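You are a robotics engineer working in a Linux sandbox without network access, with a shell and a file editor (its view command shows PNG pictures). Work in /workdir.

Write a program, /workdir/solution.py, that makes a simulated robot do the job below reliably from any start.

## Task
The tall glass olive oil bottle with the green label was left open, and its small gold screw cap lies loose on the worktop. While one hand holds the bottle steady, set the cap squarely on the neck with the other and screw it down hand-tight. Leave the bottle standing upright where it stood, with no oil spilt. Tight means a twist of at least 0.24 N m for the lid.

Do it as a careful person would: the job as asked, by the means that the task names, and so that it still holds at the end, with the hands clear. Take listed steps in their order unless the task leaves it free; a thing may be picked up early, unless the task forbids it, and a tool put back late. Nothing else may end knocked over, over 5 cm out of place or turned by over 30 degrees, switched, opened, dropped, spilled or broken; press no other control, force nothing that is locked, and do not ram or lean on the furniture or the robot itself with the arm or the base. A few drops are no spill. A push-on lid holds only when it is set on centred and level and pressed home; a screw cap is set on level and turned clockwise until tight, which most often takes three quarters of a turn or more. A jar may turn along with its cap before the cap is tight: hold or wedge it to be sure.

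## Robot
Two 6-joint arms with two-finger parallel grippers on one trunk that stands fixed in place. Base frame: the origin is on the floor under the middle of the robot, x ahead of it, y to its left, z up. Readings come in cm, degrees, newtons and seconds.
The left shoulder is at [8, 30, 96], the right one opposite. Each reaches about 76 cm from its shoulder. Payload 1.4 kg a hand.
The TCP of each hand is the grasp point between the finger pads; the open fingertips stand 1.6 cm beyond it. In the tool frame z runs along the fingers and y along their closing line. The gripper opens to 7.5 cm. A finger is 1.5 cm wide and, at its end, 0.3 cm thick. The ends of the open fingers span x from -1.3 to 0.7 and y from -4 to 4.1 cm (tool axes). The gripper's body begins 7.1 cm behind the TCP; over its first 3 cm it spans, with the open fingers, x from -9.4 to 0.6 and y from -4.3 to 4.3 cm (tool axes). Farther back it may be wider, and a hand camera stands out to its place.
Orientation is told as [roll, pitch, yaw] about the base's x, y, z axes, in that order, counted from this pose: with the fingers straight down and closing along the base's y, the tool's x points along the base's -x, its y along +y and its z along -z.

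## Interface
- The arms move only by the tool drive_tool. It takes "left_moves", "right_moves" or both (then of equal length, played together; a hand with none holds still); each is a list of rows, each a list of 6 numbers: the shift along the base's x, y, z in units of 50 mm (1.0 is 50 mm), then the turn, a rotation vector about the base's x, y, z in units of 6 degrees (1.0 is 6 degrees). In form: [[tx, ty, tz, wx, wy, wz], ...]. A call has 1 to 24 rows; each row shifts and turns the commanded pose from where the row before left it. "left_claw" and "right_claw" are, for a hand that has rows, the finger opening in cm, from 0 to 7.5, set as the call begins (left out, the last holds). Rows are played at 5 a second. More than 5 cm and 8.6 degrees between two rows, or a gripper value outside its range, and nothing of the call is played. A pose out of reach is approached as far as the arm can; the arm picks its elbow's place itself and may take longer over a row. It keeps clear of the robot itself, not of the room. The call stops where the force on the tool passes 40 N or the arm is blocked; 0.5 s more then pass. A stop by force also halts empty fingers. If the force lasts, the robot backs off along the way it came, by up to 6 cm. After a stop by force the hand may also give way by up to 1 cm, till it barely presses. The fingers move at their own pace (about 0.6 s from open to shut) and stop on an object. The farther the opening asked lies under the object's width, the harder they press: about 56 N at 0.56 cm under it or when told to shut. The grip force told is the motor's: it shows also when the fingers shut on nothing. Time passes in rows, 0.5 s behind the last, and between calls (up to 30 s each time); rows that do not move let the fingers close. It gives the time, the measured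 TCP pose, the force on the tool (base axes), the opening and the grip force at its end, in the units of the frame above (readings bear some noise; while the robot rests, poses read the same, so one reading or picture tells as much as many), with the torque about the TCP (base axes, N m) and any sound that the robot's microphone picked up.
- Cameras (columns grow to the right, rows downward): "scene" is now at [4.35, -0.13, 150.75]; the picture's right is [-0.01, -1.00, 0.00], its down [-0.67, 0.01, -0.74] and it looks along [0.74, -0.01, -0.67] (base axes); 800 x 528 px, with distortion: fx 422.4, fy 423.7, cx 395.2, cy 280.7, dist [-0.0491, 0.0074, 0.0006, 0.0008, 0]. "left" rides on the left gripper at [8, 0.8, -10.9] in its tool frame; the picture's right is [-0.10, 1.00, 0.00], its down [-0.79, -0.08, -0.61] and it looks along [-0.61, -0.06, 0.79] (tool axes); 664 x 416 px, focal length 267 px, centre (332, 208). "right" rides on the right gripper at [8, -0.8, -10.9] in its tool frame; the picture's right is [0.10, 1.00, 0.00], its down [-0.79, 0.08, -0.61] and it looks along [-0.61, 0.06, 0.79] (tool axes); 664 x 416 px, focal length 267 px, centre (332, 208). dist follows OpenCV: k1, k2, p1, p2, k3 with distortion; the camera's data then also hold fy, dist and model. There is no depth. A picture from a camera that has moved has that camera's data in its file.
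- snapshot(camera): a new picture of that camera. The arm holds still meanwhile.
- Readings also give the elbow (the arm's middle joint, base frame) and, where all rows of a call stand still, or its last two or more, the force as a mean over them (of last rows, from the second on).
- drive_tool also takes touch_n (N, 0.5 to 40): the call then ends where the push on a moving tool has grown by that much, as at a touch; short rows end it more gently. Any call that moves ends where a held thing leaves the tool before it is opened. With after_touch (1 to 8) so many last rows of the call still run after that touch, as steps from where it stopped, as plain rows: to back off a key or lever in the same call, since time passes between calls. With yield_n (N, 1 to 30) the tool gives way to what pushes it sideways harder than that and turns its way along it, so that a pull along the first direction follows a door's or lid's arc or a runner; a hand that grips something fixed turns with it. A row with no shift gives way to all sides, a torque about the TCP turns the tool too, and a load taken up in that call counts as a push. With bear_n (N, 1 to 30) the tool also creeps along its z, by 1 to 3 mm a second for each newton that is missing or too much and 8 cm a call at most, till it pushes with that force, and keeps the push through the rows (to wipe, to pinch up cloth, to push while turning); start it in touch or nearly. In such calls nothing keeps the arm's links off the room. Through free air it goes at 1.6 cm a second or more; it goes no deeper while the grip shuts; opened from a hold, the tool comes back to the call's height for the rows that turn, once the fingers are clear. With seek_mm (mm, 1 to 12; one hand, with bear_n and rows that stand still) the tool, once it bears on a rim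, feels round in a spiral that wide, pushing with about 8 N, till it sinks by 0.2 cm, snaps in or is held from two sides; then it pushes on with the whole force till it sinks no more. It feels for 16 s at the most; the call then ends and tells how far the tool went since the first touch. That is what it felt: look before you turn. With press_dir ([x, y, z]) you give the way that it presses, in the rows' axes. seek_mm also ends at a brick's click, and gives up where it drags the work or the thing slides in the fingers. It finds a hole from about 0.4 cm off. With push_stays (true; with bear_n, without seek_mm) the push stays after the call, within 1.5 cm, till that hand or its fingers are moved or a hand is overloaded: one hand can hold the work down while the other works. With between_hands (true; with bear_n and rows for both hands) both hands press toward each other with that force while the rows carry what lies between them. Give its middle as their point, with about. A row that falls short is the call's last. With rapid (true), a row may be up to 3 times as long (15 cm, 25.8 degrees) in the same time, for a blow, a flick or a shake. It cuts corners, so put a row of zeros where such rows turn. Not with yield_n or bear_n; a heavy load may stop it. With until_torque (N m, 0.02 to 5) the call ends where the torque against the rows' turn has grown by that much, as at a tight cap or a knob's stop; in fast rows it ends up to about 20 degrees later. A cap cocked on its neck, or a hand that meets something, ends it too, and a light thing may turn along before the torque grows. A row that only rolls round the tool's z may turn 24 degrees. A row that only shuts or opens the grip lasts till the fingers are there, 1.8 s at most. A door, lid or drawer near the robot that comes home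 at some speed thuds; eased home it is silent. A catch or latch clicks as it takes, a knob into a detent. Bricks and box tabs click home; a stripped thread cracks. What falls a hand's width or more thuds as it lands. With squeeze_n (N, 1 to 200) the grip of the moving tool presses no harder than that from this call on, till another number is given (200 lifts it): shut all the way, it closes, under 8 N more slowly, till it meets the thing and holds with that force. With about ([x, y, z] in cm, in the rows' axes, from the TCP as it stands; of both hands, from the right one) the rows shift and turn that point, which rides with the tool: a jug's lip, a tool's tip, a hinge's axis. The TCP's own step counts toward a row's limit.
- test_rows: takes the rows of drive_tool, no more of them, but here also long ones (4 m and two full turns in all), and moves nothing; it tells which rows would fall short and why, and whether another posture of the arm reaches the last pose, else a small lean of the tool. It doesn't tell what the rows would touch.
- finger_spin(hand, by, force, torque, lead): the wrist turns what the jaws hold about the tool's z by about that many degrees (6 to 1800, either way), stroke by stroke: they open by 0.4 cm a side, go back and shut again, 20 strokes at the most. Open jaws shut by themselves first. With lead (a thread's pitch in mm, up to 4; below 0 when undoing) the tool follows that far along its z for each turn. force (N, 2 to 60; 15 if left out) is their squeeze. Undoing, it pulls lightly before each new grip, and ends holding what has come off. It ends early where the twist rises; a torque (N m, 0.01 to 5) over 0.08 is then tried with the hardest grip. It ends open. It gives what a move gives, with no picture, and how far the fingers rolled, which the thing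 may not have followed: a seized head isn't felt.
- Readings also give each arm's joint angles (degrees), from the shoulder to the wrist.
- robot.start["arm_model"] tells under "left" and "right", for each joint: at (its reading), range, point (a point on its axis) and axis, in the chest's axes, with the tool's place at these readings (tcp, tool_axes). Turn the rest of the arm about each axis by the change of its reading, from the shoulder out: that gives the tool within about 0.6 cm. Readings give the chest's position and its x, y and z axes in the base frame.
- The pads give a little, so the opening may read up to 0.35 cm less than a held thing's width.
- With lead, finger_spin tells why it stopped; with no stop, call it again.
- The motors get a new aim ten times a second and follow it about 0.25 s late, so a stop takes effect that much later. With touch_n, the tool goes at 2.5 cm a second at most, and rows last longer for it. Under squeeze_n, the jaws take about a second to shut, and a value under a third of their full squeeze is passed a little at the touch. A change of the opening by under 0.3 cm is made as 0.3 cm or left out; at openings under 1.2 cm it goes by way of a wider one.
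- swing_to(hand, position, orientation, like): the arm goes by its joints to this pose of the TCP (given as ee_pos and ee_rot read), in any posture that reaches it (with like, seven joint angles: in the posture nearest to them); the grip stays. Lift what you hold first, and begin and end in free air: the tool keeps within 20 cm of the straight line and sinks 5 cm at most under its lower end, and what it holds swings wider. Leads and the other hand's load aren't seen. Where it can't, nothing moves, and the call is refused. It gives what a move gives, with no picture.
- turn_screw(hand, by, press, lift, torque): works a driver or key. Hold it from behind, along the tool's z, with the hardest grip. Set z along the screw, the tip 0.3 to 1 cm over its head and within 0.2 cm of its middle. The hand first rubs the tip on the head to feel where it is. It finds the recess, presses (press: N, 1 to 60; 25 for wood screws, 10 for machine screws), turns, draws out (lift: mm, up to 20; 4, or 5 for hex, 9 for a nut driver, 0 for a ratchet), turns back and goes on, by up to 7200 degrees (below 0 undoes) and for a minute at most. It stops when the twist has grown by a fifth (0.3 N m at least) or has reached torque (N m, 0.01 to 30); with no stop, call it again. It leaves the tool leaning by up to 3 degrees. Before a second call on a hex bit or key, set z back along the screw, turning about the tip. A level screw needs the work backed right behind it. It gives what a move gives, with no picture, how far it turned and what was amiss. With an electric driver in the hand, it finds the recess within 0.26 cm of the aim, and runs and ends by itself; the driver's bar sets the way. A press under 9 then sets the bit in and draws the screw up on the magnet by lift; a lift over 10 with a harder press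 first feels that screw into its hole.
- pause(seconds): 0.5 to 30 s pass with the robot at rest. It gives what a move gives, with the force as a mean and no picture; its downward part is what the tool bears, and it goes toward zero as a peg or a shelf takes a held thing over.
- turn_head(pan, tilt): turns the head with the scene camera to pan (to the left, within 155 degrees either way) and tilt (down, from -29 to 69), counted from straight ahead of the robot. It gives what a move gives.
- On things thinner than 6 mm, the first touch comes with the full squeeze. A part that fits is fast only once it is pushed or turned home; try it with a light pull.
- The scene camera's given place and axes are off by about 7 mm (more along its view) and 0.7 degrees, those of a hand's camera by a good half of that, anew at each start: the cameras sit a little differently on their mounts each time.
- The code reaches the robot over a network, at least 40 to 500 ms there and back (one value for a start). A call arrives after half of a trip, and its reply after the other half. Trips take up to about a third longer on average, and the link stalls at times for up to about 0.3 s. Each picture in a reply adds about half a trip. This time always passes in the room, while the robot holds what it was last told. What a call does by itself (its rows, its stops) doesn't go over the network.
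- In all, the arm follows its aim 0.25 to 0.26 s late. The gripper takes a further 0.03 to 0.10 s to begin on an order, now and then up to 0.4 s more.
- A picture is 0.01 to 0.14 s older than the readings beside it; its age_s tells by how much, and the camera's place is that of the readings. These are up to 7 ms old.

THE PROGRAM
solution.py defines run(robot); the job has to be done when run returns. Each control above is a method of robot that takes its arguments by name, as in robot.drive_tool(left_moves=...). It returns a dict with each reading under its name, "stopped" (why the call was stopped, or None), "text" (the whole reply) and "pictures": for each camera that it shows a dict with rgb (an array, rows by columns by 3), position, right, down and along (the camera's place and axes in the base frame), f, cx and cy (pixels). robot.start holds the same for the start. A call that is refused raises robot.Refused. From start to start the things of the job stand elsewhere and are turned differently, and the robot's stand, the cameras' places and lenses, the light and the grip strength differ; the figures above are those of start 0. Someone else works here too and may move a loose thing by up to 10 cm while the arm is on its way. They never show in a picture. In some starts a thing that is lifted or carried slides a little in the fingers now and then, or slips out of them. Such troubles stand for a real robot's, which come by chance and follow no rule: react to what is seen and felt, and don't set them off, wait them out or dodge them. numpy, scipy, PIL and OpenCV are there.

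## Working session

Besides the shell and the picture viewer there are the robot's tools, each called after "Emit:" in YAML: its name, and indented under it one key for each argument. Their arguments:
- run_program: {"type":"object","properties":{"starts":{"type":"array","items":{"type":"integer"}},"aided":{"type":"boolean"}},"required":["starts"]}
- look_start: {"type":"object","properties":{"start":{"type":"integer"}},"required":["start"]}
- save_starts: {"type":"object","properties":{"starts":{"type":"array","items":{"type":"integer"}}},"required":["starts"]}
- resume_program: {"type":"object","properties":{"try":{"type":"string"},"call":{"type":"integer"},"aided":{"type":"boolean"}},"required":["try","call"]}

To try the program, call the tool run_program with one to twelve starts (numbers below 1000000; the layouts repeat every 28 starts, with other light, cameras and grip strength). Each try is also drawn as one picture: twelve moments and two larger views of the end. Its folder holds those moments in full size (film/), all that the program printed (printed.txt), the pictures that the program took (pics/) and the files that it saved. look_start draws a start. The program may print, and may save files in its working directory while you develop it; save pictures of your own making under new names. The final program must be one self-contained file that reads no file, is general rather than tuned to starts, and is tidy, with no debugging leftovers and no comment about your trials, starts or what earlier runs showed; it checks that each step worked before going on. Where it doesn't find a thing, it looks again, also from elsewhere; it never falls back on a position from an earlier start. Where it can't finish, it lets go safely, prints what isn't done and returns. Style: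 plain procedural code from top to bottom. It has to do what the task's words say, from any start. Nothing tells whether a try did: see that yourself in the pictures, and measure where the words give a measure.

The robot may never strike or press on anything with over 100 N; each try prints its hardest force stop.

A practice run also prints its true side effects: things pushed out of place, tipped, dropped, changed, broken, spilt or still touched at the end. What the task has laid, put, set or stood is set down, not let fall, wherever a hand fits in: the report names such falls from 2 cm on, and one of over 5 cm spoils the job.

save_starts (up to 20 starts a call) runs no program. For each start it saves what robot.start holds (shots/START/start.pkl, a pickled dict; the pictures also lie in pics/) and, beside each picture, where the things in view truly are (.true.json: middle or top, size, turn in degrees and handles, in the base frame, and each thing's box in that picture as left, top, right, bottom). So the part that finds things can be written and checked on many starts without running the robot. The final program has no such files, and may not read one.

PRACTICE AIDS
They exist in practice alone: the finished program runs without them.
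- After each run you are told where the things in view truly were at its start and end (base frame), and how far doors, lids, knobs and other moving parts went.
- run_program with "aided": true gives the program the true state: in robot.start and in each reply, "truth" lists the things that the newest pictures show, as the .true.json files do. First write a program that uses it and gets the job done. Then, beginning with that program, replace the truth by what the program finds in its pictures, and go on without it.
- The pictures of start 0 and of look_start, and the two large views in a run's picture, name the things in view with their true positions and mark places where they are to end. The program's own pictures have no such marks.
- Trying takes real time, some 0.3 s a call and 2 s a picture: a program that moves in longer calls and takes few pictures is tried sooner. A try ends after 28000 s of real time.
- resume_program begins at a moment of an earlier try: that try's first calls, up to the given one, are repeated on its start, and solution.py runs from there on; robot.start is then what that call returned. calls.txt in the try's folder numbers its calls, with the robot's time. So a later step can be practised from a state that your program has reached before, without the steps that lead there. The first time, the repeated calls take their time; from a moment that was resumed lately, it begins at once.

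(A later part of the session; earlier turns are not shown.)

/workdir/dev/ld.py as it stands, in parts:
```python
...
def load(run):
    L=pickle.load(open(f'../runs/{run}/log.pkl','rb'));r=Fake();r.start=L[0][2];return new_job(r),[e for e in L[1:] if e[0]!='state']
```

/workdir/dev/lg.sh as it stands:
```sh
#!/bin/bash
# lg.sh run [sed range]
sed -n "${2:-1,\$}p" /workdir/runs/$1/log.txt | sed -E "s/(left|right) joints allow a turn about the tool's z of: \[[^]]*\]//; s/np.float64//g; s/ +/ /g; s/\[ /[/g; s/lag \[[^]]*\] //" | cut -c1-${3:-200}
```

Emit:
run_program:
  starts: [4,11,23,6,7,8,9,12,13,15,17,14]
  aided: true

```text
start 4: the program ran to its end; ended at 431 s after 182 calls; force stops 0; side effects: none; picture: runs/018_start4/film.png
truly, at the start (base frame, cm): olive oil bottle middle [62.0, 5.0, 105.4], turned -90.0 degrees; oven temperature dial middle [55.2, 58.0, 81.8], turned to 0.0 degrees (shut 0.0, open 260.0); lid middle [65.0, -9.0, 92.0], turned -90.0 degrees; crockery cupboard door middle [59.4, -32.2, 51.4], turned to 0.0 degrees (shut 0.0, open 108.0); top tool unit drawer middle [79.2, 19.9, 78.6], slid to 0.0 (shut 0.0, open 47.5)
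truly, at the end (base frame, cm): olive oil bottle middle [62.2, 5.0, 105.4], turned -90.0 degrees; lid middle [62.2, 5.0, 119.1], turned 1.0 degrees
truly, parts that move: oven temperature dial turns from 0 (shut) to 260 (open) degrees: 0 at the start, 0 to 0 on the way, 0 at the end; crockery cupboard door turns from 0 (shut) to 108 (open) degrees: 0 at the start, 0 to 0 on the way, 0 at the end; top tool unit drawer slides from 0 (shut) to 475 (open) mm: 0 at the start, 0 to 0 on the way, 0 at the end; kitchen scale tare button slides from 0 (shut) to 2 (open) mm: -0 at the start, -0 to -0 on the way, -0 at the end; second tool unit drawer slides from 0 (shut) to 475 (open) mm: 0 at the start, 0 to 0 on the way, 0 at the end; spray button slides from 0 (shut) to 3 (open) mm: -0 at the start, -0 to -0 on the way, -0 at the end
INJECT ['cock', '8']
The cap was turned by 279 degrees, up to a twist of 0.36 N m.

start 11: the program ran to its end; ended at 193 s after 73 calls; force stops 0; side effects: oil is still touched; oil/cap is still touched; picture: runs/018_start11/film.png
truly, at the start (base frame, cm): olive oil bottle middle [62.0, 5.0, 105.4], turned -90.0 degrees; oven temperature dial middle [55.2, 58.0, 81.8], turned to 0.0 degrees (shut 0.0, open 260.0); lid middle [65.0, -9.0, 92.0], turned -90.0 degrees; top tool unit drawer middle [79.2, 19.9, 78.6], slid to 0.0 (shut 0.0, open 47.5); crockery cupboard door middle [59.4, -32.2, 51.4], turned to 0.0 degrees (shut 0.0, open 108.0)
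truly, at the end (base frame, cm): olive oil bottle middle [62.0, 5.0, 105.4], turned -90.0 degrees; lid middle [62.0, 5.0, 119.4], turned -79.0 degrees; top tool unit drawer middle [79.2, 19.9, 78.6], slid to 0.0 (shut 0.0, open 47.5); cooking spray can middle [91.5, 27.5, 100.1], turned -90.0 degrees; second tool unit drawer middle [79.2, 19.9, 64.1], slid to 0.0 (shut 0.0, open 47.5); measuring jug middle [97.0, -13.0, 98.2], turned -70.0 degrees; silicone spatula middle [103.3, 15.0, 91.8], turned -10.0 degrees; tongs middle [106.7, 4.4, 92.5], turned -2.0 degrees
truly, parts that move: oven temperature dial turns from 0 (shut) to 260 (open) degrees: 0 at the start, 0 to 0 on the way, 0 at the end; top tool unit drawer slides from 0 (shut) to 475 (open) mm: 0 at the start, 0 to 0 on the way, 0 at the end; crockery cupboard door turns from 0 (shut) to 108 (open) degrees: 0 at the start, 0 to 0 on the way, 0 at the end; kitchen scale tare button slides from 0 (shut) to 2 (open) mm: -0 at the start, -0 to -0 on the way, -0 at the end; second tool unit drawer slides from 0 (shut) to 475 (open) mm: 0 at the start, 0 to 0 on the way, 0 at the end; spray button slides from 0 (shut) to 3 (open) mm: -0 at the start, -0 to -0 on the way, -0 at the end
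INJECT ['cock', '15']
CRASH IndexError('list index out of range')

start 23: the program ran to its end; ended at 320 s after 122 calls; force stops 0; side effects: none; picture: runs/018_start23/film.png
truly, at the start (base frame, cm): olive oil bottle middle [62.0, 5.0, 105.4], turned -90.0 degrees; oven temperature dial middle [55.2, 58.0, 81.8], turned to 0.0 degrees (shut 0.0, open 260.0); lid middle [65.0, -9.0, 92.0], turned -90.0 degrees; crockery cupboard door middle [59.4, -32.2, 51.4], turned to 0.0 degrees (shut 0.0, open 108.0); top tool unit drawer middle [79.2, 19.9, 78.6], slid to 0.0 (shut 0.0, open 47.5)
truly, at the end (base frame, cm): olive oil bottle middle [62.1, 5.0, 105.4], turned -91.0 degrees; lid middle [62.1, 5.0, 119.2], turned 4.0 degrees
truly, parts that move: oven temperature dial turns from 0 (shut) to 260 (open) degrees: 0 at the start, 0 to 0 on the way, 0 at the end; crockery cupboard door turns from 0 (shut) to 108 (open) degrees: 0 at the start, 0 to 0 on the way, 0 at the end; top tool unit drawer slides from 0 (shut) to 475 (open) mm: 0 at the start, 0 to 0 on the way, 0 at the end; kitchen scale tare button slides from 0 (shut) to 2 (open) mm: -0 at the start, -0 to -0 on the way, -0 at the end; second tool unit drawer slides from 0 (shut) to 475 (open) mm: 0 at the start, 0 to 0 on the way, 0 at the end; spray button slides from 0 (shut) to 3 (open) mm: -0 at the start, -0 to -0 on the way, -0 at the end
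INJECT ['cock', '-12']
The cap was turned by 269 degrees, up to a twist of 0.39 N m.

start 6: the program ran to its end; ended at 361 s after 134 calls; force stops 0; side effects: none; picture: runs/018_start6/film.png
truly, at the start (base frame, cm): olive oil bottle middle [62.0, 0.0, 105.4], turned -90.0 degrees; oven temperature dial middle [55.2, 53.0, 81.8], turned to 0.0 degrees (shut 0.0, open 260.0); lid middle [65.0, -14.0, 92.0], turned -90.0 degrees; crockery cupboard door middle [59.4, -37.2, 51.4], turned to 0.0 degrees (shut 0.0, open 108.0); top tool unit drawer middle [79.2, 14.9, 78.6], slid to 0.0 (shut 0.0, open 47.5)
truly, at the end (base frame, cm): olive oil bottle middle [62.0, 0.0, 105.4], turned -90.0 degrees; oven temperature dial middle [55.2, 53.0, 81.8], turned to 0.0 degrees (shut 0.0, open 260.0); lid middle [62.0, 0.0, 119.1], turned 20.0 degrees
truly, parts that move: oven temperature dial turns from 0 (shut) to 260 (open) degrees: 0 at the start, 0 to 0 on the way, 0 at the end; crockery cupboard door turns from 0 (shut) to 108 (open) degrees: 0 at the start, 0 to 0 on the way, 0 at the end; top tool unit drawer slides from 0 (shut) to 475 (open) mm: 0 at the start, 0 to 0 on the way, 0 at the end; kitchen scale tare button slides from 0 (shut) to 2 (open) mm: -0 at the start, -0 to -0 on the way, -0 at the end; second tool unit drawer slides from 0 (shut) to 475 (open) mm: 0 at the start, 0 to 0 on the way, 0 at the end; spray button slides from 0 (shut) to 3 (open) mm: -0 at the start, -0 to -0 on the way, -0 at the end
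INJECT ['drop', '1', '20']
Starting afresh: the cap does not sit well in the fingers
The cap was turned by 279 degrees, up to a twist of 0.55 N m.

start 7: the program ran to its end; ended at 1415 s after 526 calls; force stops 0; side effects: none; picture: runs/018_start7/film.png
truly, at the start (base frame, cm): olive oil bottle middle [62.0, 0.0, 105.4], turned -90.0 degrees; oven temperature dial middle [55.2, 53.0, 81.8], turned to 0.0 degrees (shut 0.0, open 260.0); lid middle [65.0, -14.0, 92.0], turned -90.0 degrees; crockery cupboard door middle [59.4, -37.2, 51.4], turned to 0.0 degrees (shut 0.0, open 108.0); top tool unit drawer middle [79.2, 14.9, 78.6], slid to 0.0 (shut 0.0, open 47.5)
truly, at the end (base frame, cm): olive oil bottle middle [62.2, -0.2, 105.4], turned -88.0 degrees; lid middle [61.5, -23.3, 92.0], turned 114.0 degrees; oven temperature dial middle [55.2, 53.0, 81.8], turned to 0.0 degrees (shut 0.0, open 260.0)
truly, parts that move: oven temperature dial turns from 0 (shut) to 260 (open) degrees: 0 at the start, 0 to 0 on the way, 0 at the end; crockery cupboard door turns from 0 (shut) to 108 (open) degrees: 0 at the start, 0 to 0 on the way, 0 at the end; top tool unit drawer slides from 0 (shut) to 475 (open) mm: 0 at the start, 0 to 0 on the way, 0 at the end; kitchen scale tare button slides from 0 (shut) to 2 (open) mm: -0 at the start, -0 to -0 on the way, -0 at the end; second tool unit drawer slides from 0 (shut) to 475 (open) mm: 0 at the start, 0 to 0 on the way, 0 at the end; spray button slides from 0 (shut) to 3 (open) mm: -0 at the start, -0 to -0 on the way, -0 at the end
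INJECT ['drop', '15', '20']
Starting afresh: the cap does not sit well in the fingers
Starting afresh: the cap does not go onto the neck
Starting afresh: the cap does not go onto the neck
Starting afresh: the cap does not go onto the neck
Not done: the cap does not go onto the neck

start 8: the program ran to its end; ended at 286 s after 107 calls; force stops 0; side effects: oil/cap on the floor; oil/cap was dropped, not set down; picture: runs/018_start8/film.png
truly, at the start (base frame, cm): olive oil bottle middle [62.0, 10.0, 105.4], turned -90.0 degrees; lid middle [65.0, -4.0, 92.0], turned -90.0 degrees; oven temperature dial middle [55.2, 63.0, 81.8], turned to 0.0 degrees (shut 0.0, open 260.0); top tool unit drawer middle [79.2, 24.9, 78.6], slid to 0.0 (shut 0.0, open 47.5); crockery cupboard door middle [59.4, -27.2, 51.4], turned to 0.0 degrees (shut 0.0, open 108.0)
truly, at the end (base frame, cm): olive oil bottle middle [62.0, 10.0, 105.4], turned -90.0 degrees
truly, parts that move: oven temperature dial turns from 0 (shut) to 260 (open) degrees: 0 at the start, 0 to 0 on the way, 0 at the end; top tool unit drawer slides from 0 (shut) to 475 (open) mm: 0 at the start, 0 to 0 on the way, 0 at the end; crockery cupboard door turns from 0 (shut) to 108 (open) degrees: 0 at the start, 0 to 0 on the way, 0 at the end; kitchen scale tare button slides from 0 (shut) to 2 (open) mm: -0 at the start, -0 to -0 on the way, -0 at the end; second tool unit drawer slides from 0 (shut) to 475 (open) mm: 0 at the start, 0 to 0 on the way, 0 at the end
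INJECT ['drop', '27', '20']
Starting afresh: the cap does not sit well in the fingers
Starting afresh: the cap is out of reach
Starting afresh: the cap is out of reach
Starting afresh: the cap is out of reach
Not done: the cap is nowhere to be seen

start 9: the program ran to its end; ended at 273 s after 127 calls; force stops 0; side effects: none; picture: runs/018_start9/film.png
truly, at the start (base frame, cm): olive oil bottle middle [57.0, 0.0, 105.4], turned -90.0 degrees; oven temperature dial middle [50.2, 53.0, 81.8], turned to 0.0 degrees (shut 0.0, open 260.0); lid middle [60.0, -14.0, 92.0], turned -90.0 degrees; top tool unit drawer middle [74.2, 14.9, 78.6], slid to 0.0 (shut 0.0, open 47.5); crockery cupboard door middle [54.4, -37.2, 51.4], turned to 0.0 degrees (shut 0.0, open 108.0); second tool unit drawer middle [74.2, 14.9, 64.1], slid to 0.0 (shut 0.0, open 47.5)
truly, at the end (base frame, cm): olive oil bottle middle [57.0, -0.1, 105.4], turned -90.0 degrees; oven temperature dial middle [50.2, 53.0, 81.8], turned to 0.0 degrees (shut 0.0, open 260.0); lid middle [57.0, -0.1, 119.4], turned -71.0 degrees
truly, parts that move: oven temperature dial turns from 0 (shut) to 260 (open) degrees: 0 at the start, 0 to 0 on the way, 0 at the end; top tool unit drawer slides from 0 (shut) to 475 (open) mm: 0 at the start, 0 to 0 on the way, 0 at the end; crockery cupboard door turns from 0 (shut) to 108 (open) degrees: 0 at the start, 0 to 0 on the way, 0 at the end; second tool unit drawer slides from 0 (shut) to 475 (open) mm: 0 at the start, 0 to 0 on the way, 0 at the end; spray button slides from 0 (shut) to 3 (open) mm: -0 at the start, -0 to -0 on the way, -0 at the end
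INJECT ['drophover']
Starting afresh: the cap does not go onto the neck
Starting afresh: the cap is out of reach
Starting afresh: the cap is out of reach
Starting afresh: the cap is nowhere to be seen
Not done: the cap is nowhere to be seen

start 12: the program ran to its end; ended at 317 s after 114 calls; force stops 0; side effects: none; picture: runs/018_start12/film.png
truly, at the start (base frame, cm): olive oil bottle middle [62.0, 10.0, 105.4], turned -90.0 degrees; lid middle [65.0, -4.0, 92.0], turned -90.0 degrees; oven temperature dial middle [55.2, 63.0, 81.8], turned to 0.0 degrees (shut 0.0, open 260.0); top tool unit drawer middle [79.2, 24.9, 78.6], slid to 0.0 (shut 0.0, open 47.5); crockery cupboard door middle [59.4, -27.2, 51.4], turned to 0.0 degrees (shut 0.0, open 108.0)
truly, at the end (base frame, cm): olive oil bottle middle [62.1, 10.0, 105.4], turned -90.0 degrees; lid middle [62.1, 10.0, 119.1], turned 17.0 degrees
truly, parts that move: oven temperature dial turns from 0 (shut) to 260 (open) degrees: 0 at the start, 0 to 0 on the way, 0 at the end; top tool unit drawer slides from 0 (shut) to 475 (open) mm: 0 at the start, 0 to 0 on the way, 0 at the end; crockery cupboard door turns from 0 (shut) to 108 (open) degrees: 0 at the start, 0 to 0 on the way, 0 at the end; kitchen scale tare button slides from 0 (shut) to 2 (open) mm: -0 at the start, -0 to -0 on the way, -0 at the end; second tool unit drawer slides from 0 (shut) to 475 (open) mm: 0 at the start, 0 to 0 on the way, 0 at the end; spray button slides from 0 (shut) to 3 (open) mm: -0 at the start, -0 to -0 on the way, -0 at the end
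INJECT ['capmove', '6', '-6']
The cap was turned by 278 degrees, up to a twist of 0.50 N m.

start 13: the program ran to its end; ended at 273 s after 104 calls; force stops 0; side effects: none; picture: runs/018_start13/film.png
truly, at the start (base frame, cm): olive oil bottle middle [62.0, 10.0, 105.4], turned -90.0 degrees; lid middle [65.0, -4.0, 92.0], turned -90.0 degrees; oven temperature dial middle [55.2, 63.0, 81.8], turned to 0.0 degrees (shut 0.0, open 260.0); top tool unit drawer middle [79.2, 24.9, 78.6], slid to 0.0 (shut 0.0, open 47.5); crockery cupboard door middle [59.4, -27.2, 51.4], turned to 0.0 degrees (shut 0.0, open 108.0)
truly, at the end (base frame, cm): olive oil bottle middle [62.1, 10.0, 105.4], turned -90.0 degrees; lid middle [62.1, 10.0, 119.1], turned 32.0 degrees
truly, parts that move: oven temperature dial turns from 0 (shut) to 260 (open) degrees: 0 at the start, 0 to 0 on the way, 0 at the end; top tool unit drawer slides from 0 (shut) to 475 (open) mm: 0 at the start, 0 to 0 on the way, 0 at the end; crockery cupboard door turns from 0 (shut) to 108 (open) degrees: 0 at the start, 0 to 0 on the way, 0 at the end; kitchen scale tare button slides from 0 (shut) to 2 (open) mm: -0 at the start, -0 to -0 on the way, -0 at the end; second tool unit drawer slides from 0 (shut) to 475 (open) mm: 0 at the start, 0 to 0 on the way, 0 at the end; spray button slides from 0 (shut) to 3 (open) mm: -0 at the start, -0 to -0 on the way, -0 at the end
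INJECT ['botmove', '-3', '8']
The cap was turned by 269 degrees, up to a twist of 0.46 N m.

start 15: the program ran to its end; ended at 286 s after 105 calls; force stops 0; side effects: none; picture: runs/018_start15/film.png
truly, at the start (base frame, cm): olive oil bottle middle [62.0, 10.0, 105.4], turned -90.0 degrees; lid middle [65.0, -4.0, 92.0], turned -90.0 degrees; oven temperature dial middle [55.2, 63.0, 81.8], turned to 0.0 degrees (shut 0.0, open 260.0); top tool unit drawer middle [79.2, 24.9, 78.6], slid to 0.0 (shut 0.0, open 47.5); crockery cupboard door middle [59.4, -27.2, 51.4], turned to 0.0 degrees (shut 0.0, open 108.0)
truly, at the end (base frame, cm): olive oil bottle middle [61.9, 9.9, 105.4], turned -91.0 degrees; lid middle [61.9, 9.9, 119.2], turned 6.0 degrees
truly, parts that move: oven temperature dial turns from 0 (shut) to 260 (open) degrees: 0 at the start, 0 to 0 on the way, 0 at the end; top tool unit drawer slides from 0 (shut) to 475 (open) mm: 0 at the start, 0 to 0 on the way, 0 at the end; crockery cupboard door turns from 0 (shut) to 108 (open) degrees: 0 at the start, 0 to 0 on the way, 0 at the end; kitchen scale tare button slides from 0 (shut) to 2 (open) mm: -0 at the start, -0 to -0 on the way, -0 at the end; second tool unit drawer slides from 0 (shut) to 475 (open) mm: 0 at the start, 0 to 0 on the way, 0 at the end; spray button slides from 0 (shut) to 3 (open) mm: -0 at the start, -0 to -0 on the way, -0 at the end
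INJECT ['botmove', '5', '-7']
The cap was turned by 269 degrees, up to a twist of 0.39 N m.

start 17: the program ran to its end; ended at 262 s after 100 calls; force stops 0; side effects: none; picture: runs/018_start17/film.png
truly, at the start (base frame, cm): olive oil bottle middle [62.0, 0.0, 105.4], turned -90.0 degrees; oven temperature dial middle [55.2, 53.0, 81.8], turned to 0.0 degrees (shut 0.0, open 260.0); lid middle [65.0, -14.0, 92.0], turned -90.0 degrees; crockery cupboard door middle [59.4, -37.2, 51.4], turned to 0.0 degrees (shut 0.0, open 108.0); top tool unit drawer middle [79.2, 14.9, 78.6], slid to 0.0 (shut 0.0, open 47.5)
truly, at the end (base frame, cm): olive oil bottle middle [62.3, -0.1, 105.4], turned -90.0 degrees; oven temperature dial middle [55.2, 53.0, 81.8], turned to 0.0 degrees (shut 0.0, open 260.0); lid middle [62.3, -0.1, 119.1], turned 12.0 degrees
truly, parts that move: oven temperature dial turns from 0 (shut) to 260 (open) degrees: 0 at the start, 0 to 0 on the way, 0 at the end; crockery cupboard door turns from 0 (shut) to 108 (open) degrees: 0 at the start, 0 to 0 on the way, 0 at the end; top tool unit drawer slides from 0 (shut) to 475 (open) mm: 0 at the start, 0 to 0 on the way, 0 at the end; kitchen scale tare button slides from 0 (shut) to 2 (open) mm: -0 at the start, -0 to -0 on the way, -0 at the end; second tool unit drawer slides from 0 (shut) to 475 (open) mm: 0 at the start, 0 to 0 on the way, 0 at the end; spray button slides from 0 (shut) to 3 (open) mm: -0 at the start, -0 to -0 on the way, -0 at the end
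INJECT ['drop', '0.6', '90']
The cap was turned by 278 degrees, up to a twist of 0.40 N m.

start 14: the program ran to its end; ended at 285 s after 95 calls; force stops 0; side effects: none; picture: runs/018_start14/film.png
truly, at the start (base frame, cm): olive oil bottle middle [52.0, 10.0, 105.4], turned -90.0 degrees; lid middle [55.0, -4.0, 92.0], turned -90.0 degrees; top tool unit drawer middle [69.2, 24.9, 78.6], slid to 0.0 (shut 0.0, open 47.5); crockery cupboard door middle [49.4, -27.2, 51.4], turned to 0.0 degrees (shut 0.0, open 108.0); second tool unit drawer middle [69.2, 24.9, 64.1], slid to 0.0 (shut 0.0, open 47.5); kitchen scale tare button middle [79.4, -38.5, 92.9], slid to -0.0 (shut 0.0, open 0.2); cooking spray can middle [81.5, 32.5, 100.1], turned -90.0 degrees
truly, at the end (base frame, cm): olive oil bottle middle [52.2, 10.1, 105.4], turned -90.0 degrees; lid middle [52.2, 10.1, 119.2], turned -1.0 degrees; top tool unit drawer middle [69.2, 24.9, 78.6], slid to 0.0 (shut 0.0, open 47.5); oven temperature dial middle [45.2, 63.0, 81.8], turned to 0.0 degrees (shut 0.0, open 260.0)
truly, parts that move: top tool unit drawer slides from 0 (shut) to 475 (open) mm: 0 at the start, 0 to 0 on the way, 0 at the end; crockery cupboard door turns from 0 (shut) to 108 (open) degrees: 0 at the start, 0 to 0 on the way, 0 at the end; second tool unit drawer slides from 0 (shut) to 475 (open) mm: 0 at the start, 0 to 0 on the way, 0 at the end; kitchen scale tare button slides from 0 (shut) to 2 (open) mm: -0 at the start, -0 to -0 on the way, -0 at the end; oven temperature dial turns from 0 (shut) to 260 (open) degrees: 0 at the start, 0 to 0 on the way, 0 at the end; spray button slides from 0 (shut) to 3 (open) mm: -0 at the start,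 -0 to -0 on the way, -0 at the end
The cap was turned by 278 degrees, up to a twist of 0.42 N m.
```

```bash
cd /workdir; cat runs/018_start11/printed.txt; dev/lg.sh 018_start11 '' 220 | tail -40; cat dev/hooks.py
```

```text
INJECT ['cock', '15']
CRASH IndexError('list index out of range')
 settled 0.1 [0.05 0.08 0.03] [0.12 0.25 0.23]
 REL True est [0.02 0.09 1.63] true [-0.04 0.09 1.6 ] held [0.07 0.01 0.05] 3.7
INJECT ['cock', '15']
#62 t166.1 l n9 p [62.48 4.97 121.48] a [-23.5 15. 0.1] F [-5. 2. -4.] T [-0.01 -0.08 0. ] w 3.13 oli[62.0, 5.0, 105.4] y-90 t0 lid[61.8, 5.1, 121.2] y-75 t0
#63 t168.8 l n9 p [62.6 4.91 120.87] a [-23.5 15.8 -0. ] F [5. -3. 3.] T [0.04 0.08 0.01] w 3.13 oli[62.0, 5.0, 105.4] y-90 t0 lid[62.0, 5.0, 120.5] y-75 t1
#64 t171.5 l n9 p [62.27 5.1 121.94] a [-23.5 14.4 0.1] F [6. -3. 5.] T [0. 0.1 0.01] w 3.13 oli[62.0, 5.0, 105.4] y-90 t0 lid[61.7, 5.2, 121.6] y-75 t0
#65 t174.3 l n9 p [62.4 5.04 121.56] a [-23.9 14.9 -0.1] F [-1. -0. -1.] T [0.04 0.02 0.02] w 3.13 oli[62.0, 5.0, 105.4] y-90 t0 lid[61.8, 5.2, 121.3] y-76 t0
#66 t177.0 l n9 p [62.44 5.1 121.86] a [-23.4 14.8 0. ] F [-4. 2. -2.] T [-0.05 -0.08 -0.07] w 3.13 oli[62.0, 5.0, 105.4] y-90 t0 lid[61.7, 5.3, 121.6] y-75 t0
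#67 t179.7 l n9 p [62.66 4.85 120.54] a [-23.5 16. -0. ] F [6. -1. 4.] T [0.04 0.06 -0.05] w 3.13 oli[62.0, 5.0, 105.4] y-90 t0 lid[62.0, 5.0, 120.2] y-76 t1
 settled 1.23 [0.31 -0.17 -1.17] [-1.1 -2.46 0.17]
#68 t182.3 l n9 p [62.64 4.86 119.72] a [-23.6 17.7 0.1] F [5. -1. 6.] T [0.08 0.13 -0.05] w 3.13 oli[62.0, 5.0, 105.4] y-90 t0 lid[62.0, 5.0, 119.5] y-75 t0
#69 t185.2 l n10 p [62.62 4.93 119.64] a [-27.3 17.6 0.2] F [-6. 1. -5.] T [-0.02 -0.1 0.08] w 3.13 oli[62.0, 5.0, 105.4] y-90 t0 lid[62.0, 5.0, 119.4] y-79 t0
#70 look left True oli[62.0, 5.0, 105.4] y-90 t0 lid[62.0, 5.0, 119.4] y-79 t0
 trace warm 0.92 [0.13 0.01 -0.12 18.18]
 trace warm 0.92 [0.13 0.01 -0.12 18.18]
 learn True -> [0.07 0.01 -0.02 18.18]
 REL True est [0.23 0.04 -0.24] true [0. 0. -0.4] held [0.07 0.01 -0.02] 18.7
 REL True est [0.06 0.02 -0.28] true [0. 0. -0.4] held [0.09 0.01 -0.07] 18.7
 set_on True
#71 t187.7 l n3 p [62.65 4.92 118.41] a [-27.3 19.2 0. ] F [4. -2. 2.] T [-0.04 0.01 0.01] w 5.04 {'left_claw': 5.0} 
#72 t190.2 l n8 p [62.56 4.91 119.95] a [-23.6 17.4 -0. ] F [6. -2. 2.] T [0.04 0.01 -0.08] w 5.04 
 twist_cap -0.08
 settled 0.16 [0.08 -0.06 0.13] [-0.54 -1.23 0.3 ]
#73 t193.1 l n6 p [62.17 5.09 121.27] a [-23.6 16. 0.1] F [-5. 3. 0.] T [-0.03 -0.12 -0.03] w 3.1 {'left_claw': 0.0, 'squeeze_n': 34} 
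Traceback (most recent call last):
 File "solution.py", line 1415, in run
 try: _run(Spy(robot))
 ~~~~^^^^^^^^^^^^
 File "solution.py", line 1317, in run
 turned, twist = close_bottle(job)
 ~~~~~~~~~~~~^^^^^
 File "solution.py", line 1308, in close_bottle
 turned, twist = screw_down(job, side)
 ~~~~~~~~~~^^^^^^^^^^^
 File "solution.py", line 1391, in g
 r=f(*a,**k);after(r,*a,**k);return r
 File "solution.py", line 1255, in screw_down
 if turned > 360 or twists[-2] > SNUG_TWIST:
 ~~~~~~^^^^
IndexError: list index out of range

# ---- DEV HOOKS
import pickle as _pk, time as _tm
np.set_printoptions(suppress=True, precision=2, linewidth=220)
LAST=[''];LOG=[];TILES=[];OUT=open('log.txt','w');TRUTH={}
def say(*a): print(*a,file=OUT,flush=True)
def ang(R):
    z=R[:,2];yaw=yaw_of(z);tilt=-np.degrees(np.arcsin(z[2]));return np.array([yaw,tilt,turn_vector(hand_axes(yaw,tilt).T@R)[2]])
class Spy:
    def __init__(s,r): s.r=r;s.start=r.start;s.Refused=r.Refused;s.n=0;LOG.append(('start',{},r.start));s.truth(r.start)
    def truth(s,r):
        t=r.get('truth');t=t.get('things',t) if isinstance(t,dict) else t
        TRUTH.clear();TRUTH.update({x['name']:x for x in t or []})
    def __getattr__(s,k):
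        def f(**kw):
            r=getattr(s.r,k)(**kw);s.n+=1;LOG.append((k,kw,r))
            s.truth(r)
            return r
        return f
def _wrap(name,after):
    f=globals()[name]
    def g(*a,**k):
        r=f(*a,**k);after(r,*a,**k);return r
    globals()[name]=g
def _drive(r,job,side,aims,**o):
    p,R=tool_pose(job,side);y=job['reply']
    say(f"#{job['robot'].n} t{y['time']} {side[0]} n{len(aims)} p",p,'a',ang(R).round(1),'lag',job[side]['aim']-job[side]['motors'],'F',np.round(y[side+'_ft_force']),'T',np.array(y[side+'_wrist_torque']),'w',y[side+'_grip_width'],o or '',r or '',*[f'{k}: {y[k]}' for k in y if not k.startswith(('left_','right_','chest','head','time','text','stopped','pictures','truth','left j','right j','stops so'))],tru() if tru()!=LAST[0] else '');LAST[0]=tru()
def tru(): return ' '.join(f"{k[:3]}{v['centre']} y{v['yaw']:.0f} t{v['tilt']}" for k,v in TRUTH.items() if k in('lid','olive oil bottle'))
def _look(r,job,name):
    say(f"#{job['robot'].n} look",name,r.get('levelled'),tru())
    LOG.append(('state',dict(name=name,joints=r.get('joints')),job['state'].copy()))
def _trace(t,job,view,colour,outline,place,*a,**k):
    im=overlay(job,view,colour,outline,t);cv2.putText(im,f"{job['robot'].n} {view['name'][0]}",(3,14),0,0.5,(255,0,255));TILES.append(im);say('   trace',colour,round(t['share'],2),t['place'])
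def _learn(r,job,view,outline,t,place_in,*a): say('   learn',r,'->',place_in(job['state']))
_wrap('drive',_drive);_wrap('look',_look);_wrap('trace',_trace);_wrap('learn',_learn)
_wrap('settle',lambda r,job,side,pose,*a,**k:say('   settled',round(r,2),tool_pose(job,side)[0]-pose[0],turn_vector(tool_pose(job,side)[1]@pose[1].T)))
_wrap('sight_edge',lambda r,*a:say('   edge',r));_wrap('sight_fingers',lambda r,job,v:say('   fingers',job['calibrated'],known(job,v['name']+' camera shift')))
for _n in ('plan_capper','plan_fetch','plan_grip','plan_hold'): _wrap(_n,lambda r,*a,_n=_n,**k:r and say('  ',_n,a[1:2],(r[0],ang(r[1])) if _n=='plan_hold' else r[:2] if _n=='plan_fetch' else r))
def _true(r,job,side,*a):
    if 'lid' in TRUTH and 'olive oil bottle' in TRUTH:
        Y=turn(-UP*hand_yaw(job,side));e=held_cap_place(job,side,job['state'])[:3]-mouth_place(job['state']);t=np.array(TRUTH['lid']['centre'])-TRUTH['olive oil bottle']['centre']-14.4*UP
        say('   REL',r,'est',Y@e,'true',Y@t,'held',known(job,'held cap'),round(job['level tilt'],1))
for _n in ('line_up','sink_cap','cap_is_down'): _wrap(_n,_true)
for _n in ('cap_sits_well','set_on','screw_down','twist_cap','take_cap'): _wrap(_n,lambda r,*a,_n=_n:say('  ',_n,r))
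_run=run
def run(robot):
    try: _run(Spy(robot))
    except Exception as e:
        import traceback;traceback.print_exc(file=OUT);OUT.flush();print('CRASH',repr(e)[:150])
    finally:
        _pk.dump(LOG,open('log.pkl','wb'))
        for i in range(0,len(TILES),48): sheet(TILES[i:i+48],f'traces{i//48}.png')
```

View /workdir/runs/018_start7/film.png

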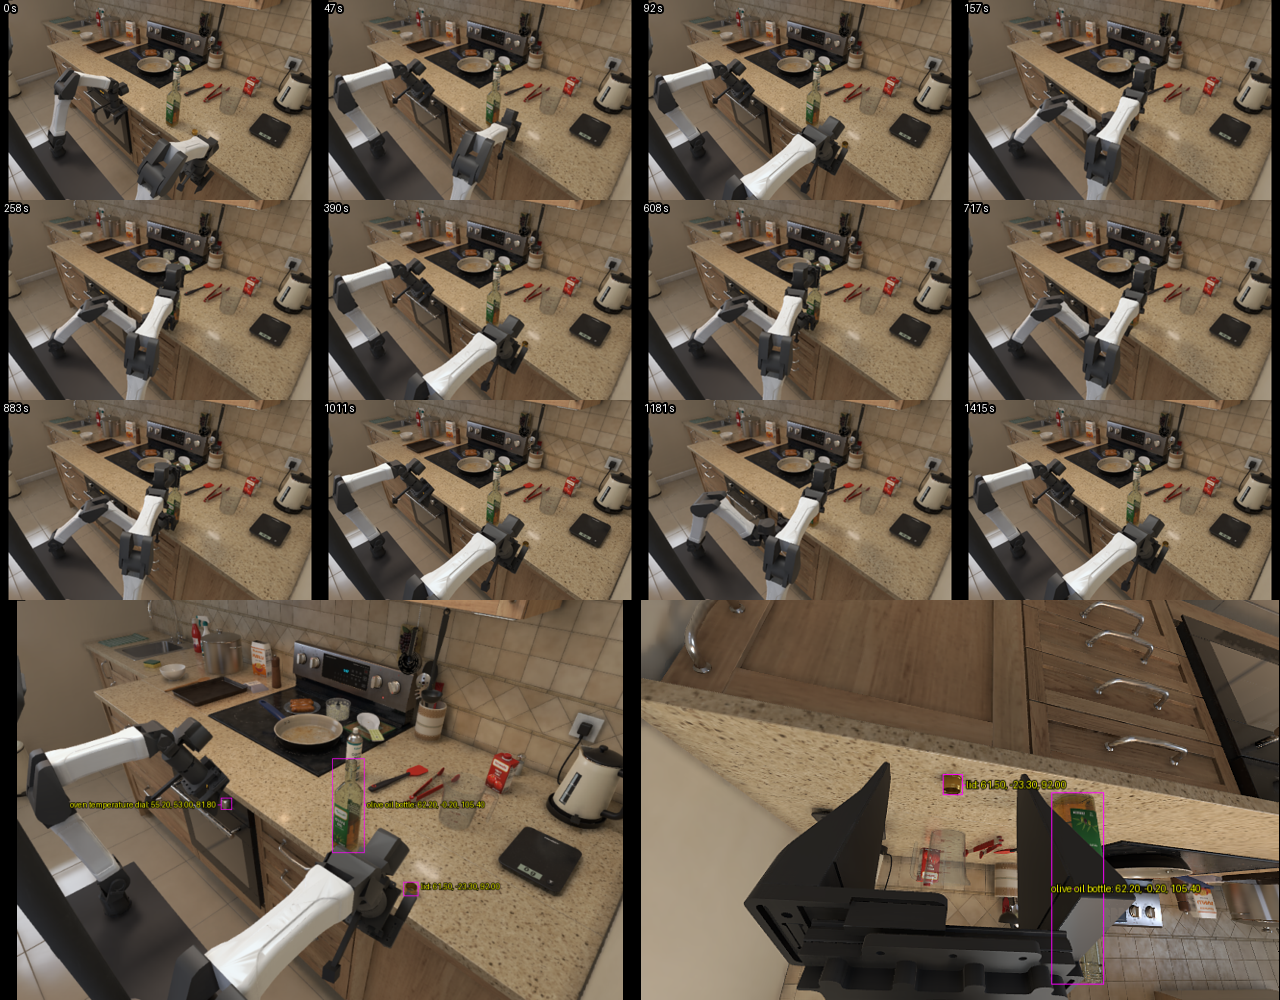

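```bash
cd /workdir; dev/lg.sh 018_start7 '' 220 | grep -n -E "INJECT|dropped" ; dev/lg.sh 018_start7 '' 220 | grep -oE "lid\[[^]]*\] y[-0-9]+ t[0-9.]+" | uniq | sed -n '1,60p' | tr '\n' ';'; echo; for s in 8 9 6 17; do echo == $s; dev/lg.sh 018_start$s '' 220 | grep -A14 -E "INJECT" | grep -oE "lid\[[^]]*\] y[-0-9]+ t[0-9.]+|sound.*" | uniq| tr '\n' ';'; done; ls runs/018_start7/pics | head -80 | tr '\n' ' '
```

```text
112:INJECT ['drop', '15', '20']
115:dropped {'name': 'lid', 'centre': [61.3, -23.2, 92.0], 'size': [3.3, 3.3, 2.0], 'yaw': 114.0, 'tilt': 180, 'foot_top_z': [91.0, 93.0]}
lid[65.0, -14.0, 92.0] y-90 t0;lid[65.1, -14.2, 92.1] y-89 t0;lid[65.0, -14.2, 92.8] y-89 t0;lid[59.3, -15.0, 92.8] y-88 t1;lid[59.3, -15.1, 92.1] y-88 t0;lid[59.4, -15.1, 92.0] y-88 t0;lid[59.4, -15.2, 92.0] y-88 t1;lid[59.4, -15.1, 93.9] y-88 t1;lid[59.3, -15.1, 114.7] y-88 t1;lid[61.3, -23.2, 92.0] y114 t180;lid[61.3, -23.2, 93.7] y114 t180;lid[61.5, -23.2, 114.4] y114 t180;lid[62.5, -6.5, 122.1] y135 t179;lid[62.5, -6.4, 122.1] y135 t179;lid[62.5, -6.4, 122.1] y136 t179;lid[62.5, -6.3, 122.1] y136 t179;lid[62.2, 0.3, 121.2] y147 t180;lid[62.3, 0.5, 121.1] y123 t180;lid[62.0, 0.2, 120.8] y135 t180;lid[62.1, 0.0, 120.8] y135 t180;lid[62.0, 0.0, 120.8] y135 t178;lid[62.0, 0.0, 120.8] y127 t178;lid[61.8, 0.0, 120.8] y143 t178;lid[61.8, 0.1, 120.8] y127 t178;lid[61.9, -0.1, 120.8] y143 t178;lid[62.2, 0.2, 120.8] y127 t179;lid[61.6, -0.2, 120.8] y143 t178;lid[61.9, 0.0, 120.8] y127 t178;lid[61.9, 0.0, 121.2] y127 t180;lid[62.3, -6.7, 121.5] y135 t180;lid[62.0, -0.1, 121.3] y152 t179;lid[61.8, 0.0, 121.3] y118 t180;lid[62.1, 0.2, 120.9] y134 t179;lid[61.9, -0.1, 121.4] y135 t179;lid[61.8, 0.2, 120.9] y135 t179;lid[62.0, 0.0, 121.0] y134 t179;lid[62.1, 0.0, 120.8] y134 t179;lid[62.1, 0.1,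 120.8] y126 t178;lid[61.8, 0.0, 120.8] y142 t178;lid[61.8, 0.1, 120.8] y126 t178;lid[62.0, -0.1, 120.8] y142 t179;lid[62.3, 0.2, 120.8] y126 t178;lid[61.6, -0.2, 120.8] y142 t178;lid[61.9, -0.1, 120.8] y127 t179;lid[62.0, 0.0, 121.3] y126 t180;lid[62.2, -6.6, 121.6] y134 t180;lid[62.0, -0.1, 121.2] y151 t179;lid[62.0, 0.2, 121.4] y117 t179;lid[62.0, 0.1, 121.0] y134 t180;lid[62.0, -0.1, 120.8] y134 t179;lid[62.1, -0.1, 121.2] y134 t180;lid[62.0, 0.1, 121.0] y134 t180;lid[61.9, 0.1, 121.0] y134 t179;lid[61.9, -0.1, 121.0] y135 t179;lid[61.9, -0.1, 120.8] y135 t179;lid[62.1, 0.0, 120.8] y126 t179;lid[61.8, -0.1, 120.8] y142 t179;lid[61.9, 0.0, 120.8] y126 t178;lid[61.9, -0.1, 120.8] y143 t179;lid[62.1, 0.2, 120.8] y126 t179;
== 8
== 9
lid[57.0, -0.1, 119.5] y-71 t0;lid[57.0, -0.1, 119.4] y-71 t0;== 6
lid[59.1, -14.9, 92.0] y-89 t0;== 17
lid[65.0, -14.1, 92.0] y-89 t0;lid[65.0, -14.0, 92.0] y-89 t0;lid[59.4, -15.0, 92.0] y-89 t1;lid[59.8, -14.8, 92.0] y-89 t0;lid[60.0, -14.8, 92.0] y-89 t0;lid[60.0, -14.7, 92.0] y-89 t0;lid[60.0, -14.8, 92.0] y-89 t1;lid[60.1, -14.7, 92.0] y-89 t1;lid[60.1, -14.7, 92.0] y-89 t0;000_left.json 000_left.png 000_right.json 000_right.png 000_scene.json 000_scene.png 001_scene.json 001_scene.png 006_left.json 006_left.png 010_right.json 010_right.png 014_right.json 014_right.png 017_right.json 017_right.png 032_right.json 032_right.png 035_right.json 035_right.png 052_scene.json 052_scene.png 057_left.json 057_left.png 061_right.json 061_right.png 065_right.json 065_right.png 068_right.json 068_right.png 077_right.json 077_right.png 080_left.json 080_left.png 082_left.json 082_left.png 091_right.json 091_right.png 093_right.json 093_right.png 095_right.json 095_right.png 098_right.json 098_right.png 113_right.json 113_right.png 115_right.json 115_right.png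 119_right.json 119_right.png 121_right.json 121_right.png 138_right.json 138_right.png 140_right.json 140_right.png 142_right.json 142_right.png 144_right.json 144_right.png 176_scene.json 176_scene.png 180_left.json 180_left.png 183_right.json 183_right.png 187_right.json 187_right.png 189_right.json 189_right.png 199_right.json 199_right.png 201_left.json 201_left.png 203_left.json 203_left.png 208_right.json 208_right.png 210_right.json 210_right.png 
```

```bash
cd /workdir/dev; cat mock.py mkx.py build.sh sub.py; ls; cat ../runs/01[5-8]*/log.txt | grep -oE " w [23]\.[0-9]+" | sort | uniq -c
```

```text
"""kinematic mock: python3 mock.py START  (runs ../solution.py with sightings stubbed by the truth)"""
import sys,pickle,os,json,numpy as np
os.makedirs('/tmp/mock',exist_ok=True);os.chdir('/tmp/mock')
def main(st,capshift=(0,0),botshift=(0,0)):
    G={};exec(open('/workdir/solution.py').read(),G);Rot=G['Rotation']
    S=pickle.load(open(f'/workdir/shots/{st}/start.pkl','rb'))
    T=json.load(open(f'/workdir/shots/{st}/pics/000_scene.true.json'));T=T.get('things',T) if isinstance(T,dict) else T
    b0=np.array([x for x in T if x['name']=='olive oil bottle'][0]['centre']);W=dict(cap=b0[:2]+[3,-14]+capshift,b=b0[:2]+botshift,held=None)
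    class R:
        start=S;Refused=Exception
    r=R();J=G['new_job'](r);J['state'][:]=0;cmd={s:G['chain'](J[s],J[s]['at'])[:2] for s in('left','right')};q={s:J[s]['at'].copy() for s in cmd};w={s:7.5 for s in cmd};tm=[0]
    def reply():
        o=dict(stopped=None,text='',time=round(tm[0],1),pictures={})
        for s in cmd:
            p,A=G['chain'](J[s],q[s])[:2];o.update({s+'_ee_pos':p.round(2),s+'_ee_rot':Rot.from_matrix(A@np.diag([-1.,1,-1])).as_euler('xyz',degrees=True).round(1),s+'_joint angles':np.insert(q[s],2,0).round(1),s+'_ft_force':np.zeros(3),s+'_wrist_torque':np.array([0,0,0.5*(tm[0]>190)]),s+'_grip_width':w[s],s+'_finger_force':0})
        return o
    def drive_tool(**k):
        for s in cmd:
            if s+'_moves' in k: assert 1<=len(k[s+'_moves'])<=24
            for row in k.get(s+'_moves',[]):
                row=np.array(row);assert np.linalg.norm(row[:3])<=1 and np.linalg.norm(row[3:])*6<=8.6;tm[0]+=.2
                cmd[s]=(cmd[s][0]+5*row[:3],G['turn'](6*row[3:])@cmd[s][1]);a,e=G['solve'](J,s,cmd[s],q[s]);f=G['FRICTION']-G['BACKLASH'];q[s]=np.clip(q[s],a-f,a+f)
                if e>1.6: print('OUT OF REACH',s,e,a)
            if s+'_claw' in k:
                P=G['chain'](J[s],q[s])[0];w[s]=max(k[s+'_claw'],6.27 if P[2]<112 and np.linalg.norm(P[:2]-W['b'])<3 else 3.15)
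        tm[0]+=.8;return reply()
    def snapshot(camera):
        p=dict(S['pictures'][camera])
        if camera!='scene':
            P,A=G['chain'](J[camera],q[camera])[:2];C=A@J[camera]['camera axes'];p.update(position=P+A@J[camera]['camera place'],right=C[:,0],down=C[:,1],along=C[:,2])
        return dict(pictures={camera:p})
    r.drive_tool=drive_tool;r.snapshot=snapshot;r.turn_head=lambda **k:reply();r.pause=lambda **k:reply()
    def setter(name,val):
        def f(job,view,*a,**k):
            if name=='cap' and 'cap seen' in W: return True
            job['state'][G['PART'][name]]=val();W[name+' seen']=1;P=G['PART'][name];job['covariance'][P,P]=np.eye(len(val()))*.01;return True
        return f
    G.update(room_axes=lambda *a:None,sight_bottle=setter('bottle',lambda:np.r_[W['b'],0]),sight_cap=setter('cap',lambda:W['cap']),bottle_seen_elsewhere=lambda *a:False,sight_edge=lambda *a:b0[0]-7.2,sight_fingers=lambda *a:True,sight_neck=lambda *a,**k:True,sight_held_cap=lambda *a,**k:True)
    G['run'](r);return tm[0],G
if __name__=='__main__':
    for st in sys.argv[1:]: 
        try: print(st,round(main(int(st))[0]),*[l.strip().replace('np.float64','') for l in open('/tmp/mock/log.txt') if l.strip().startswith(('plan_fetch','capper','range'))],[l.strip() for l in open('/tmp/mock/log.txt') if 'plan_hold' in l][-1:])
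        except Exception as e: print(st,'FAIL',repr(e))
"mkx.py start:experiment ... -> x.py (fault injection, dev only)"
import sys,pickle
T={}
for a in sys.argv[1:]:
    s,e=a.split(':');S=pickle.load(open(f'../shots/{s}/start.pkl','rb'));T[str(list(S['left_ee_pos'])+list(S['right_ee_pos']))]=e
open('x.py','w').write('XT='+repr(T)+'''
XS={}
def xp(job):
    S=job['robot'].start;return XT.get(str(list(S['left_ee_pos'])+list(S['right_ee_pos'])),'none').split(',')
def once(job,name):
    e=xp(job)
    if e[0]==name and name not in XS: XS[name]=1;say('INJECT',e);print('INJECT',e);return [float(x) for x in e[1:]] or [0]
def xdrop(job,side):
    grip(job,side,3.7);grip(job,side,0.0,25);say('dropped',TRUTH.get('lid'))
_go,_take,_hold,_sink,_neck,_wait=go,take_cap,hold_bottle,sink_cap,sight_neck,wait_beside_neck
def go(job,side,pose,*a,**k):
    _go(job,side,pose,*a,**k);e=xp(job)
    if e[0]=='drop' and 'drop' not in XS and job['carrier']==side and holds_cap(job,side) and job['level tilt']<float(e[2]) and tool_pose(job,side)[0][2]-job['taken at'][0][2]>float(e[1]):
        once(job,'drop');xdrop(job,side)
def take_cap(job,side,*a):
    e=once(job,'capmove')
    if e: job['state'][PART['cap']]+=e
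    e=once(job,'botmove0')
    if e: job['state'][PART['bottle']][:2]+=e
    return _take(job,side,*a)
def hold_bottle(job,side):
    e=once(job,'botmove')
    if e: job['state'][PART['bottle']][:2]+=e
    return _hold(job,side)
def sink_cap(job,side):
    e=once(job,'cock')
    if e:
        job['level tilt']+=e[0];settle(job,side,cap_pose(job,mouth_place(job['state'])+(HOVER-0.3)*UP,hand_yaw(job,side)),0.12)
    if once(job,'drophover'): xdrop(job,side)
    return _sink(job,side)
''')
#!/bin/bash
# build.sh [extra files...] : dev build with hooks
cd /workdir/dev; cat src/a_model.py src/b_vision.py src/c_motion.py src/d_job.py "$@" ov.py hooks.py > ../solution.py; python3 -m py_compile ../solution.py
def sub(p,*pairs):
    s=open(p).read()
    for a,b,*n in pairs:
        assert s.count(a)==(n[0] if n else 1),(p,a,s.count(a))
        s=s.replace(a,b)
    open(p,'w').write(s)
an1.py
an2.py
an3.py
an4.py
an5.py
an6.py
an7.py
an8.py
base.py
build.sh
cam.py
dist.py
e1.py
e2.py
e3.py
e4.py
e5.py
hooks.py
kin.py
ld.py
lg.sh
m1.py
m2.py
mkx.py
mock.py
mont.py
ov.py
slide.py
src
src_v1
src_v2
sub.py
summ.sh
t1.py
t10.py
t11.py
t12.py
t13.py
t14.py
t15.py
t16.py
t17.py
t18.py
t19.py
t2.py
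t20.py
t21.py
t3.py
t30.py
t31.py
t32.py
t33.py
t34.py
t35.py
t36.py
t37.py
t38.py
t4.py
t5.py
t6.py
t7.py
t8.py
t9.py
vp.py
x.py
x1.py
x2.py
xlib.py
      1  w 2.91
      2  w 2.94
      2  w 2.98
      2  w 3.01
      1  w 3.03
      4  w 3.04
     10  w 3.06
      7  w 3.07
     37  w 3.08
     27  w 3.09
     35  w 3.1
     26  w 3.11
    173  w 3.12
    148  w 3.13
    139  w 3.14
    340  w 3.15
    338  w 3.16
    256  w 3.17
     84  w 3.18
     15  w 3.19
     45  w 3.2
      1  w 3.66
      2  w 3.67
      1  w 3.72
      1  w 3.74
```

```bash
cd /workdir/dev; nproc; cat > cov.py <<'E'
import sys,pickle,numpy as np,multiprocessing as mp
G={};exec(''.join(open(f'src/{f}.py').read() for f in('a_model','b_vision','c_motion','d_job')),G)
S=pickle.load(open('../shots/0/start.pkl','rb'))
class R: start=S
def one(a):
    b0,what,d=a
    J=G['new_job'](R());P=G['PART'];b=np.array(b0,float);c=b+[3,-14];edge=b[0]-7.2
    if what=='cap': c=c+d
    else: b=b+d
    if c[0]<edge+2 or b[0]<edge+3.2 or np.linalg.norm(c-b)<6.5: return ' '
    J['state'][P['bottle']]=[*b,0];J['state'][P['cap']]=c;J['edge']=edge
    for s in('left','right'): J[s]['joints']=G['solve'](J,s,G['park_pose'](s))[0]
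    try: side,tilt=G['plan_capper'](J)
    except G['Trouble']: return 'N'
    try: G['plan_hold'](J,G['OTHER'][side])
    except G['Trouble']: return 'H'
    if G['plan_grip'](J,side,G['cap_place'](J['state']),[tilt]): return 'd'
    try: G['plan_fetch'](J,side,tilt);return '.'
    except G['Trouble']: return 'X'
if __name__=='__main__':
    ds=[-10,-7,-3.5,0,3.5,7,10]
    with mp.Pool() as p:
        for what in('cap','bottle'):
            rows=['']*7;head=''
            for b0 in[(67,10),(67,0),(67,-5),(62,15),(62,5),(62,0),(57,10),(57,-5),(52,10)]:
                L=[(b0,what,np.array([dx,dy])) for dx in ds[::-1] for dy in ds[::-1]];ok=[np.linalg.norm(l[2])<10.1 for l in L]
                r=iter(p.map(one,[l for l,o in zip(L,ok) if o]));r=[next(r) if o else ' ' for o in ok]
                head+=f'{str(b0):10}'
                for i in range(7): rows[i]+=''.join(r[7*i:7*i+7])+'   '
            print(what);print(head);print('\n'.join(rows),flush=True)
E
time OMP_NUM_THREADS=1 OPENBLAS_NUM_THREADS=1 python3 cov.py
```

```text
2
cap
(67, 10)  (67, 0)   (67, -5)  (62, 15)  (62, 5)   (62, 0)   (57, 10)  (57, -5)  (52, 10)  
   X         X         X         X         X         X         X         .         .      
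 XXXXX     XXXXX     XXXXX     XXXXX     XXXXX     XXXX.     XX...     .....     .....    
 XXXXX     XXXXX     XXXXX     XXXXX     XX...     X....     X....     X....     X....    
 X.....    X.....    X.....    X.....    X.....    X.....    X.....    X.....    X.....   
 Xdddd     Xdddd     Xdddd     Xdddd     Xdddd     Xdddd     .dddd     Xdddd     .dddd    
 .dddd     ddddd     ddddd     .dddd     .dddd     ddddd     .dddd     ddddd     .dddd    
                                                                                          
bottle
(67, 10)  (67, 0)   (67, -5)  (62, 15)  (62, 5)   (62, 0)   (57, 10)  (57, -5)  (52, 10)  
   N         N         N         H         N         N         .         .         .      
 HHNNN     NNNNN     NNNNN     HHH..     ...N.     .....     .....     .....     .....    
 HH..X     ..N.X     NN..X     HH..X     ....X     ....X     ....X     ....X     ....X    
HH...X    .....X    .....X    HH...X    .....X    .....X    .....X    .....X    .....X    
 ....X     ....X     ....X     ....X     ....X     ....X     ....X     ....X     ....X    
                                                                                          
                                                                                          
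real	1m38.606s
user	3m5.487s
sys	0m0.190s
```

```bash
cd /workdir/dev; cat > mv.py <<'E'
import pickle,glob,numpy as np,sys
n=0
for d in sorted(glob.glob('../runs/*/log.pkl')):
    try: L=pickle.load(open(d,'rb'))
    except Exception as e: continue
    seen={};out=[];first=None
    for k,kw,r in L:
        if k=='state' or not isinstance(r,dict): continue
        t=r.get('truth');t=t.get('things',t) if isinstance(t,dict) else t
        for x in t or []:
            if 'centre' not in x: continue
            c=np.array(x['centre']);nm=x['name']
            if nm in seen and nm!='lid' and np.linalg.norm(c-seen[nm])>0.9: out.append((nm,r['time'],seen[nm].tolist(),c.tolist()))
            if nm=='lid' and nm in seen and first is None and np.linalg.norm(c-seen[nm])>0.9: first=(r['time'],(c-seen[nm]).round(1).tolist(),r['left_grip_width'],r['right_grip_width'])
            seen[nm]=c
    n+=bool(seen)
    if out or (first and min(first[2:])>3.5): print(d,out[:3],first)
print(n,sorted(seen))
E
python3 mv.py; du -sh ../runs; df -h /workdir | tail -1
```

```text
2.5G	../runs
/dev/vda        252G  4.2G   78G   6% /Traceback (most recent call last):
  File "/workdir/dev/mv.py", line 7, in <module>
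    for k,kw,r in L:
        ^^^^^^
ValueError: not enough values to unpack (expected 3, got 2)
```

```bash
cd /workdir/dev; sed -i 's/    for k,kw,r in L:/    for k,*_,r in L:/' mv.py; python3 mv.py
```

```text
60 ['cooking spray can', 'crockery cupboard door', 'kitchen scale', 'lid', 'measuring jug', 'olive oil bottle', 'oven temperature dial', 'second tool unit drawer', 'silicone spatula', 'spray button', 'tongs', 'top tool unit drawer']
```

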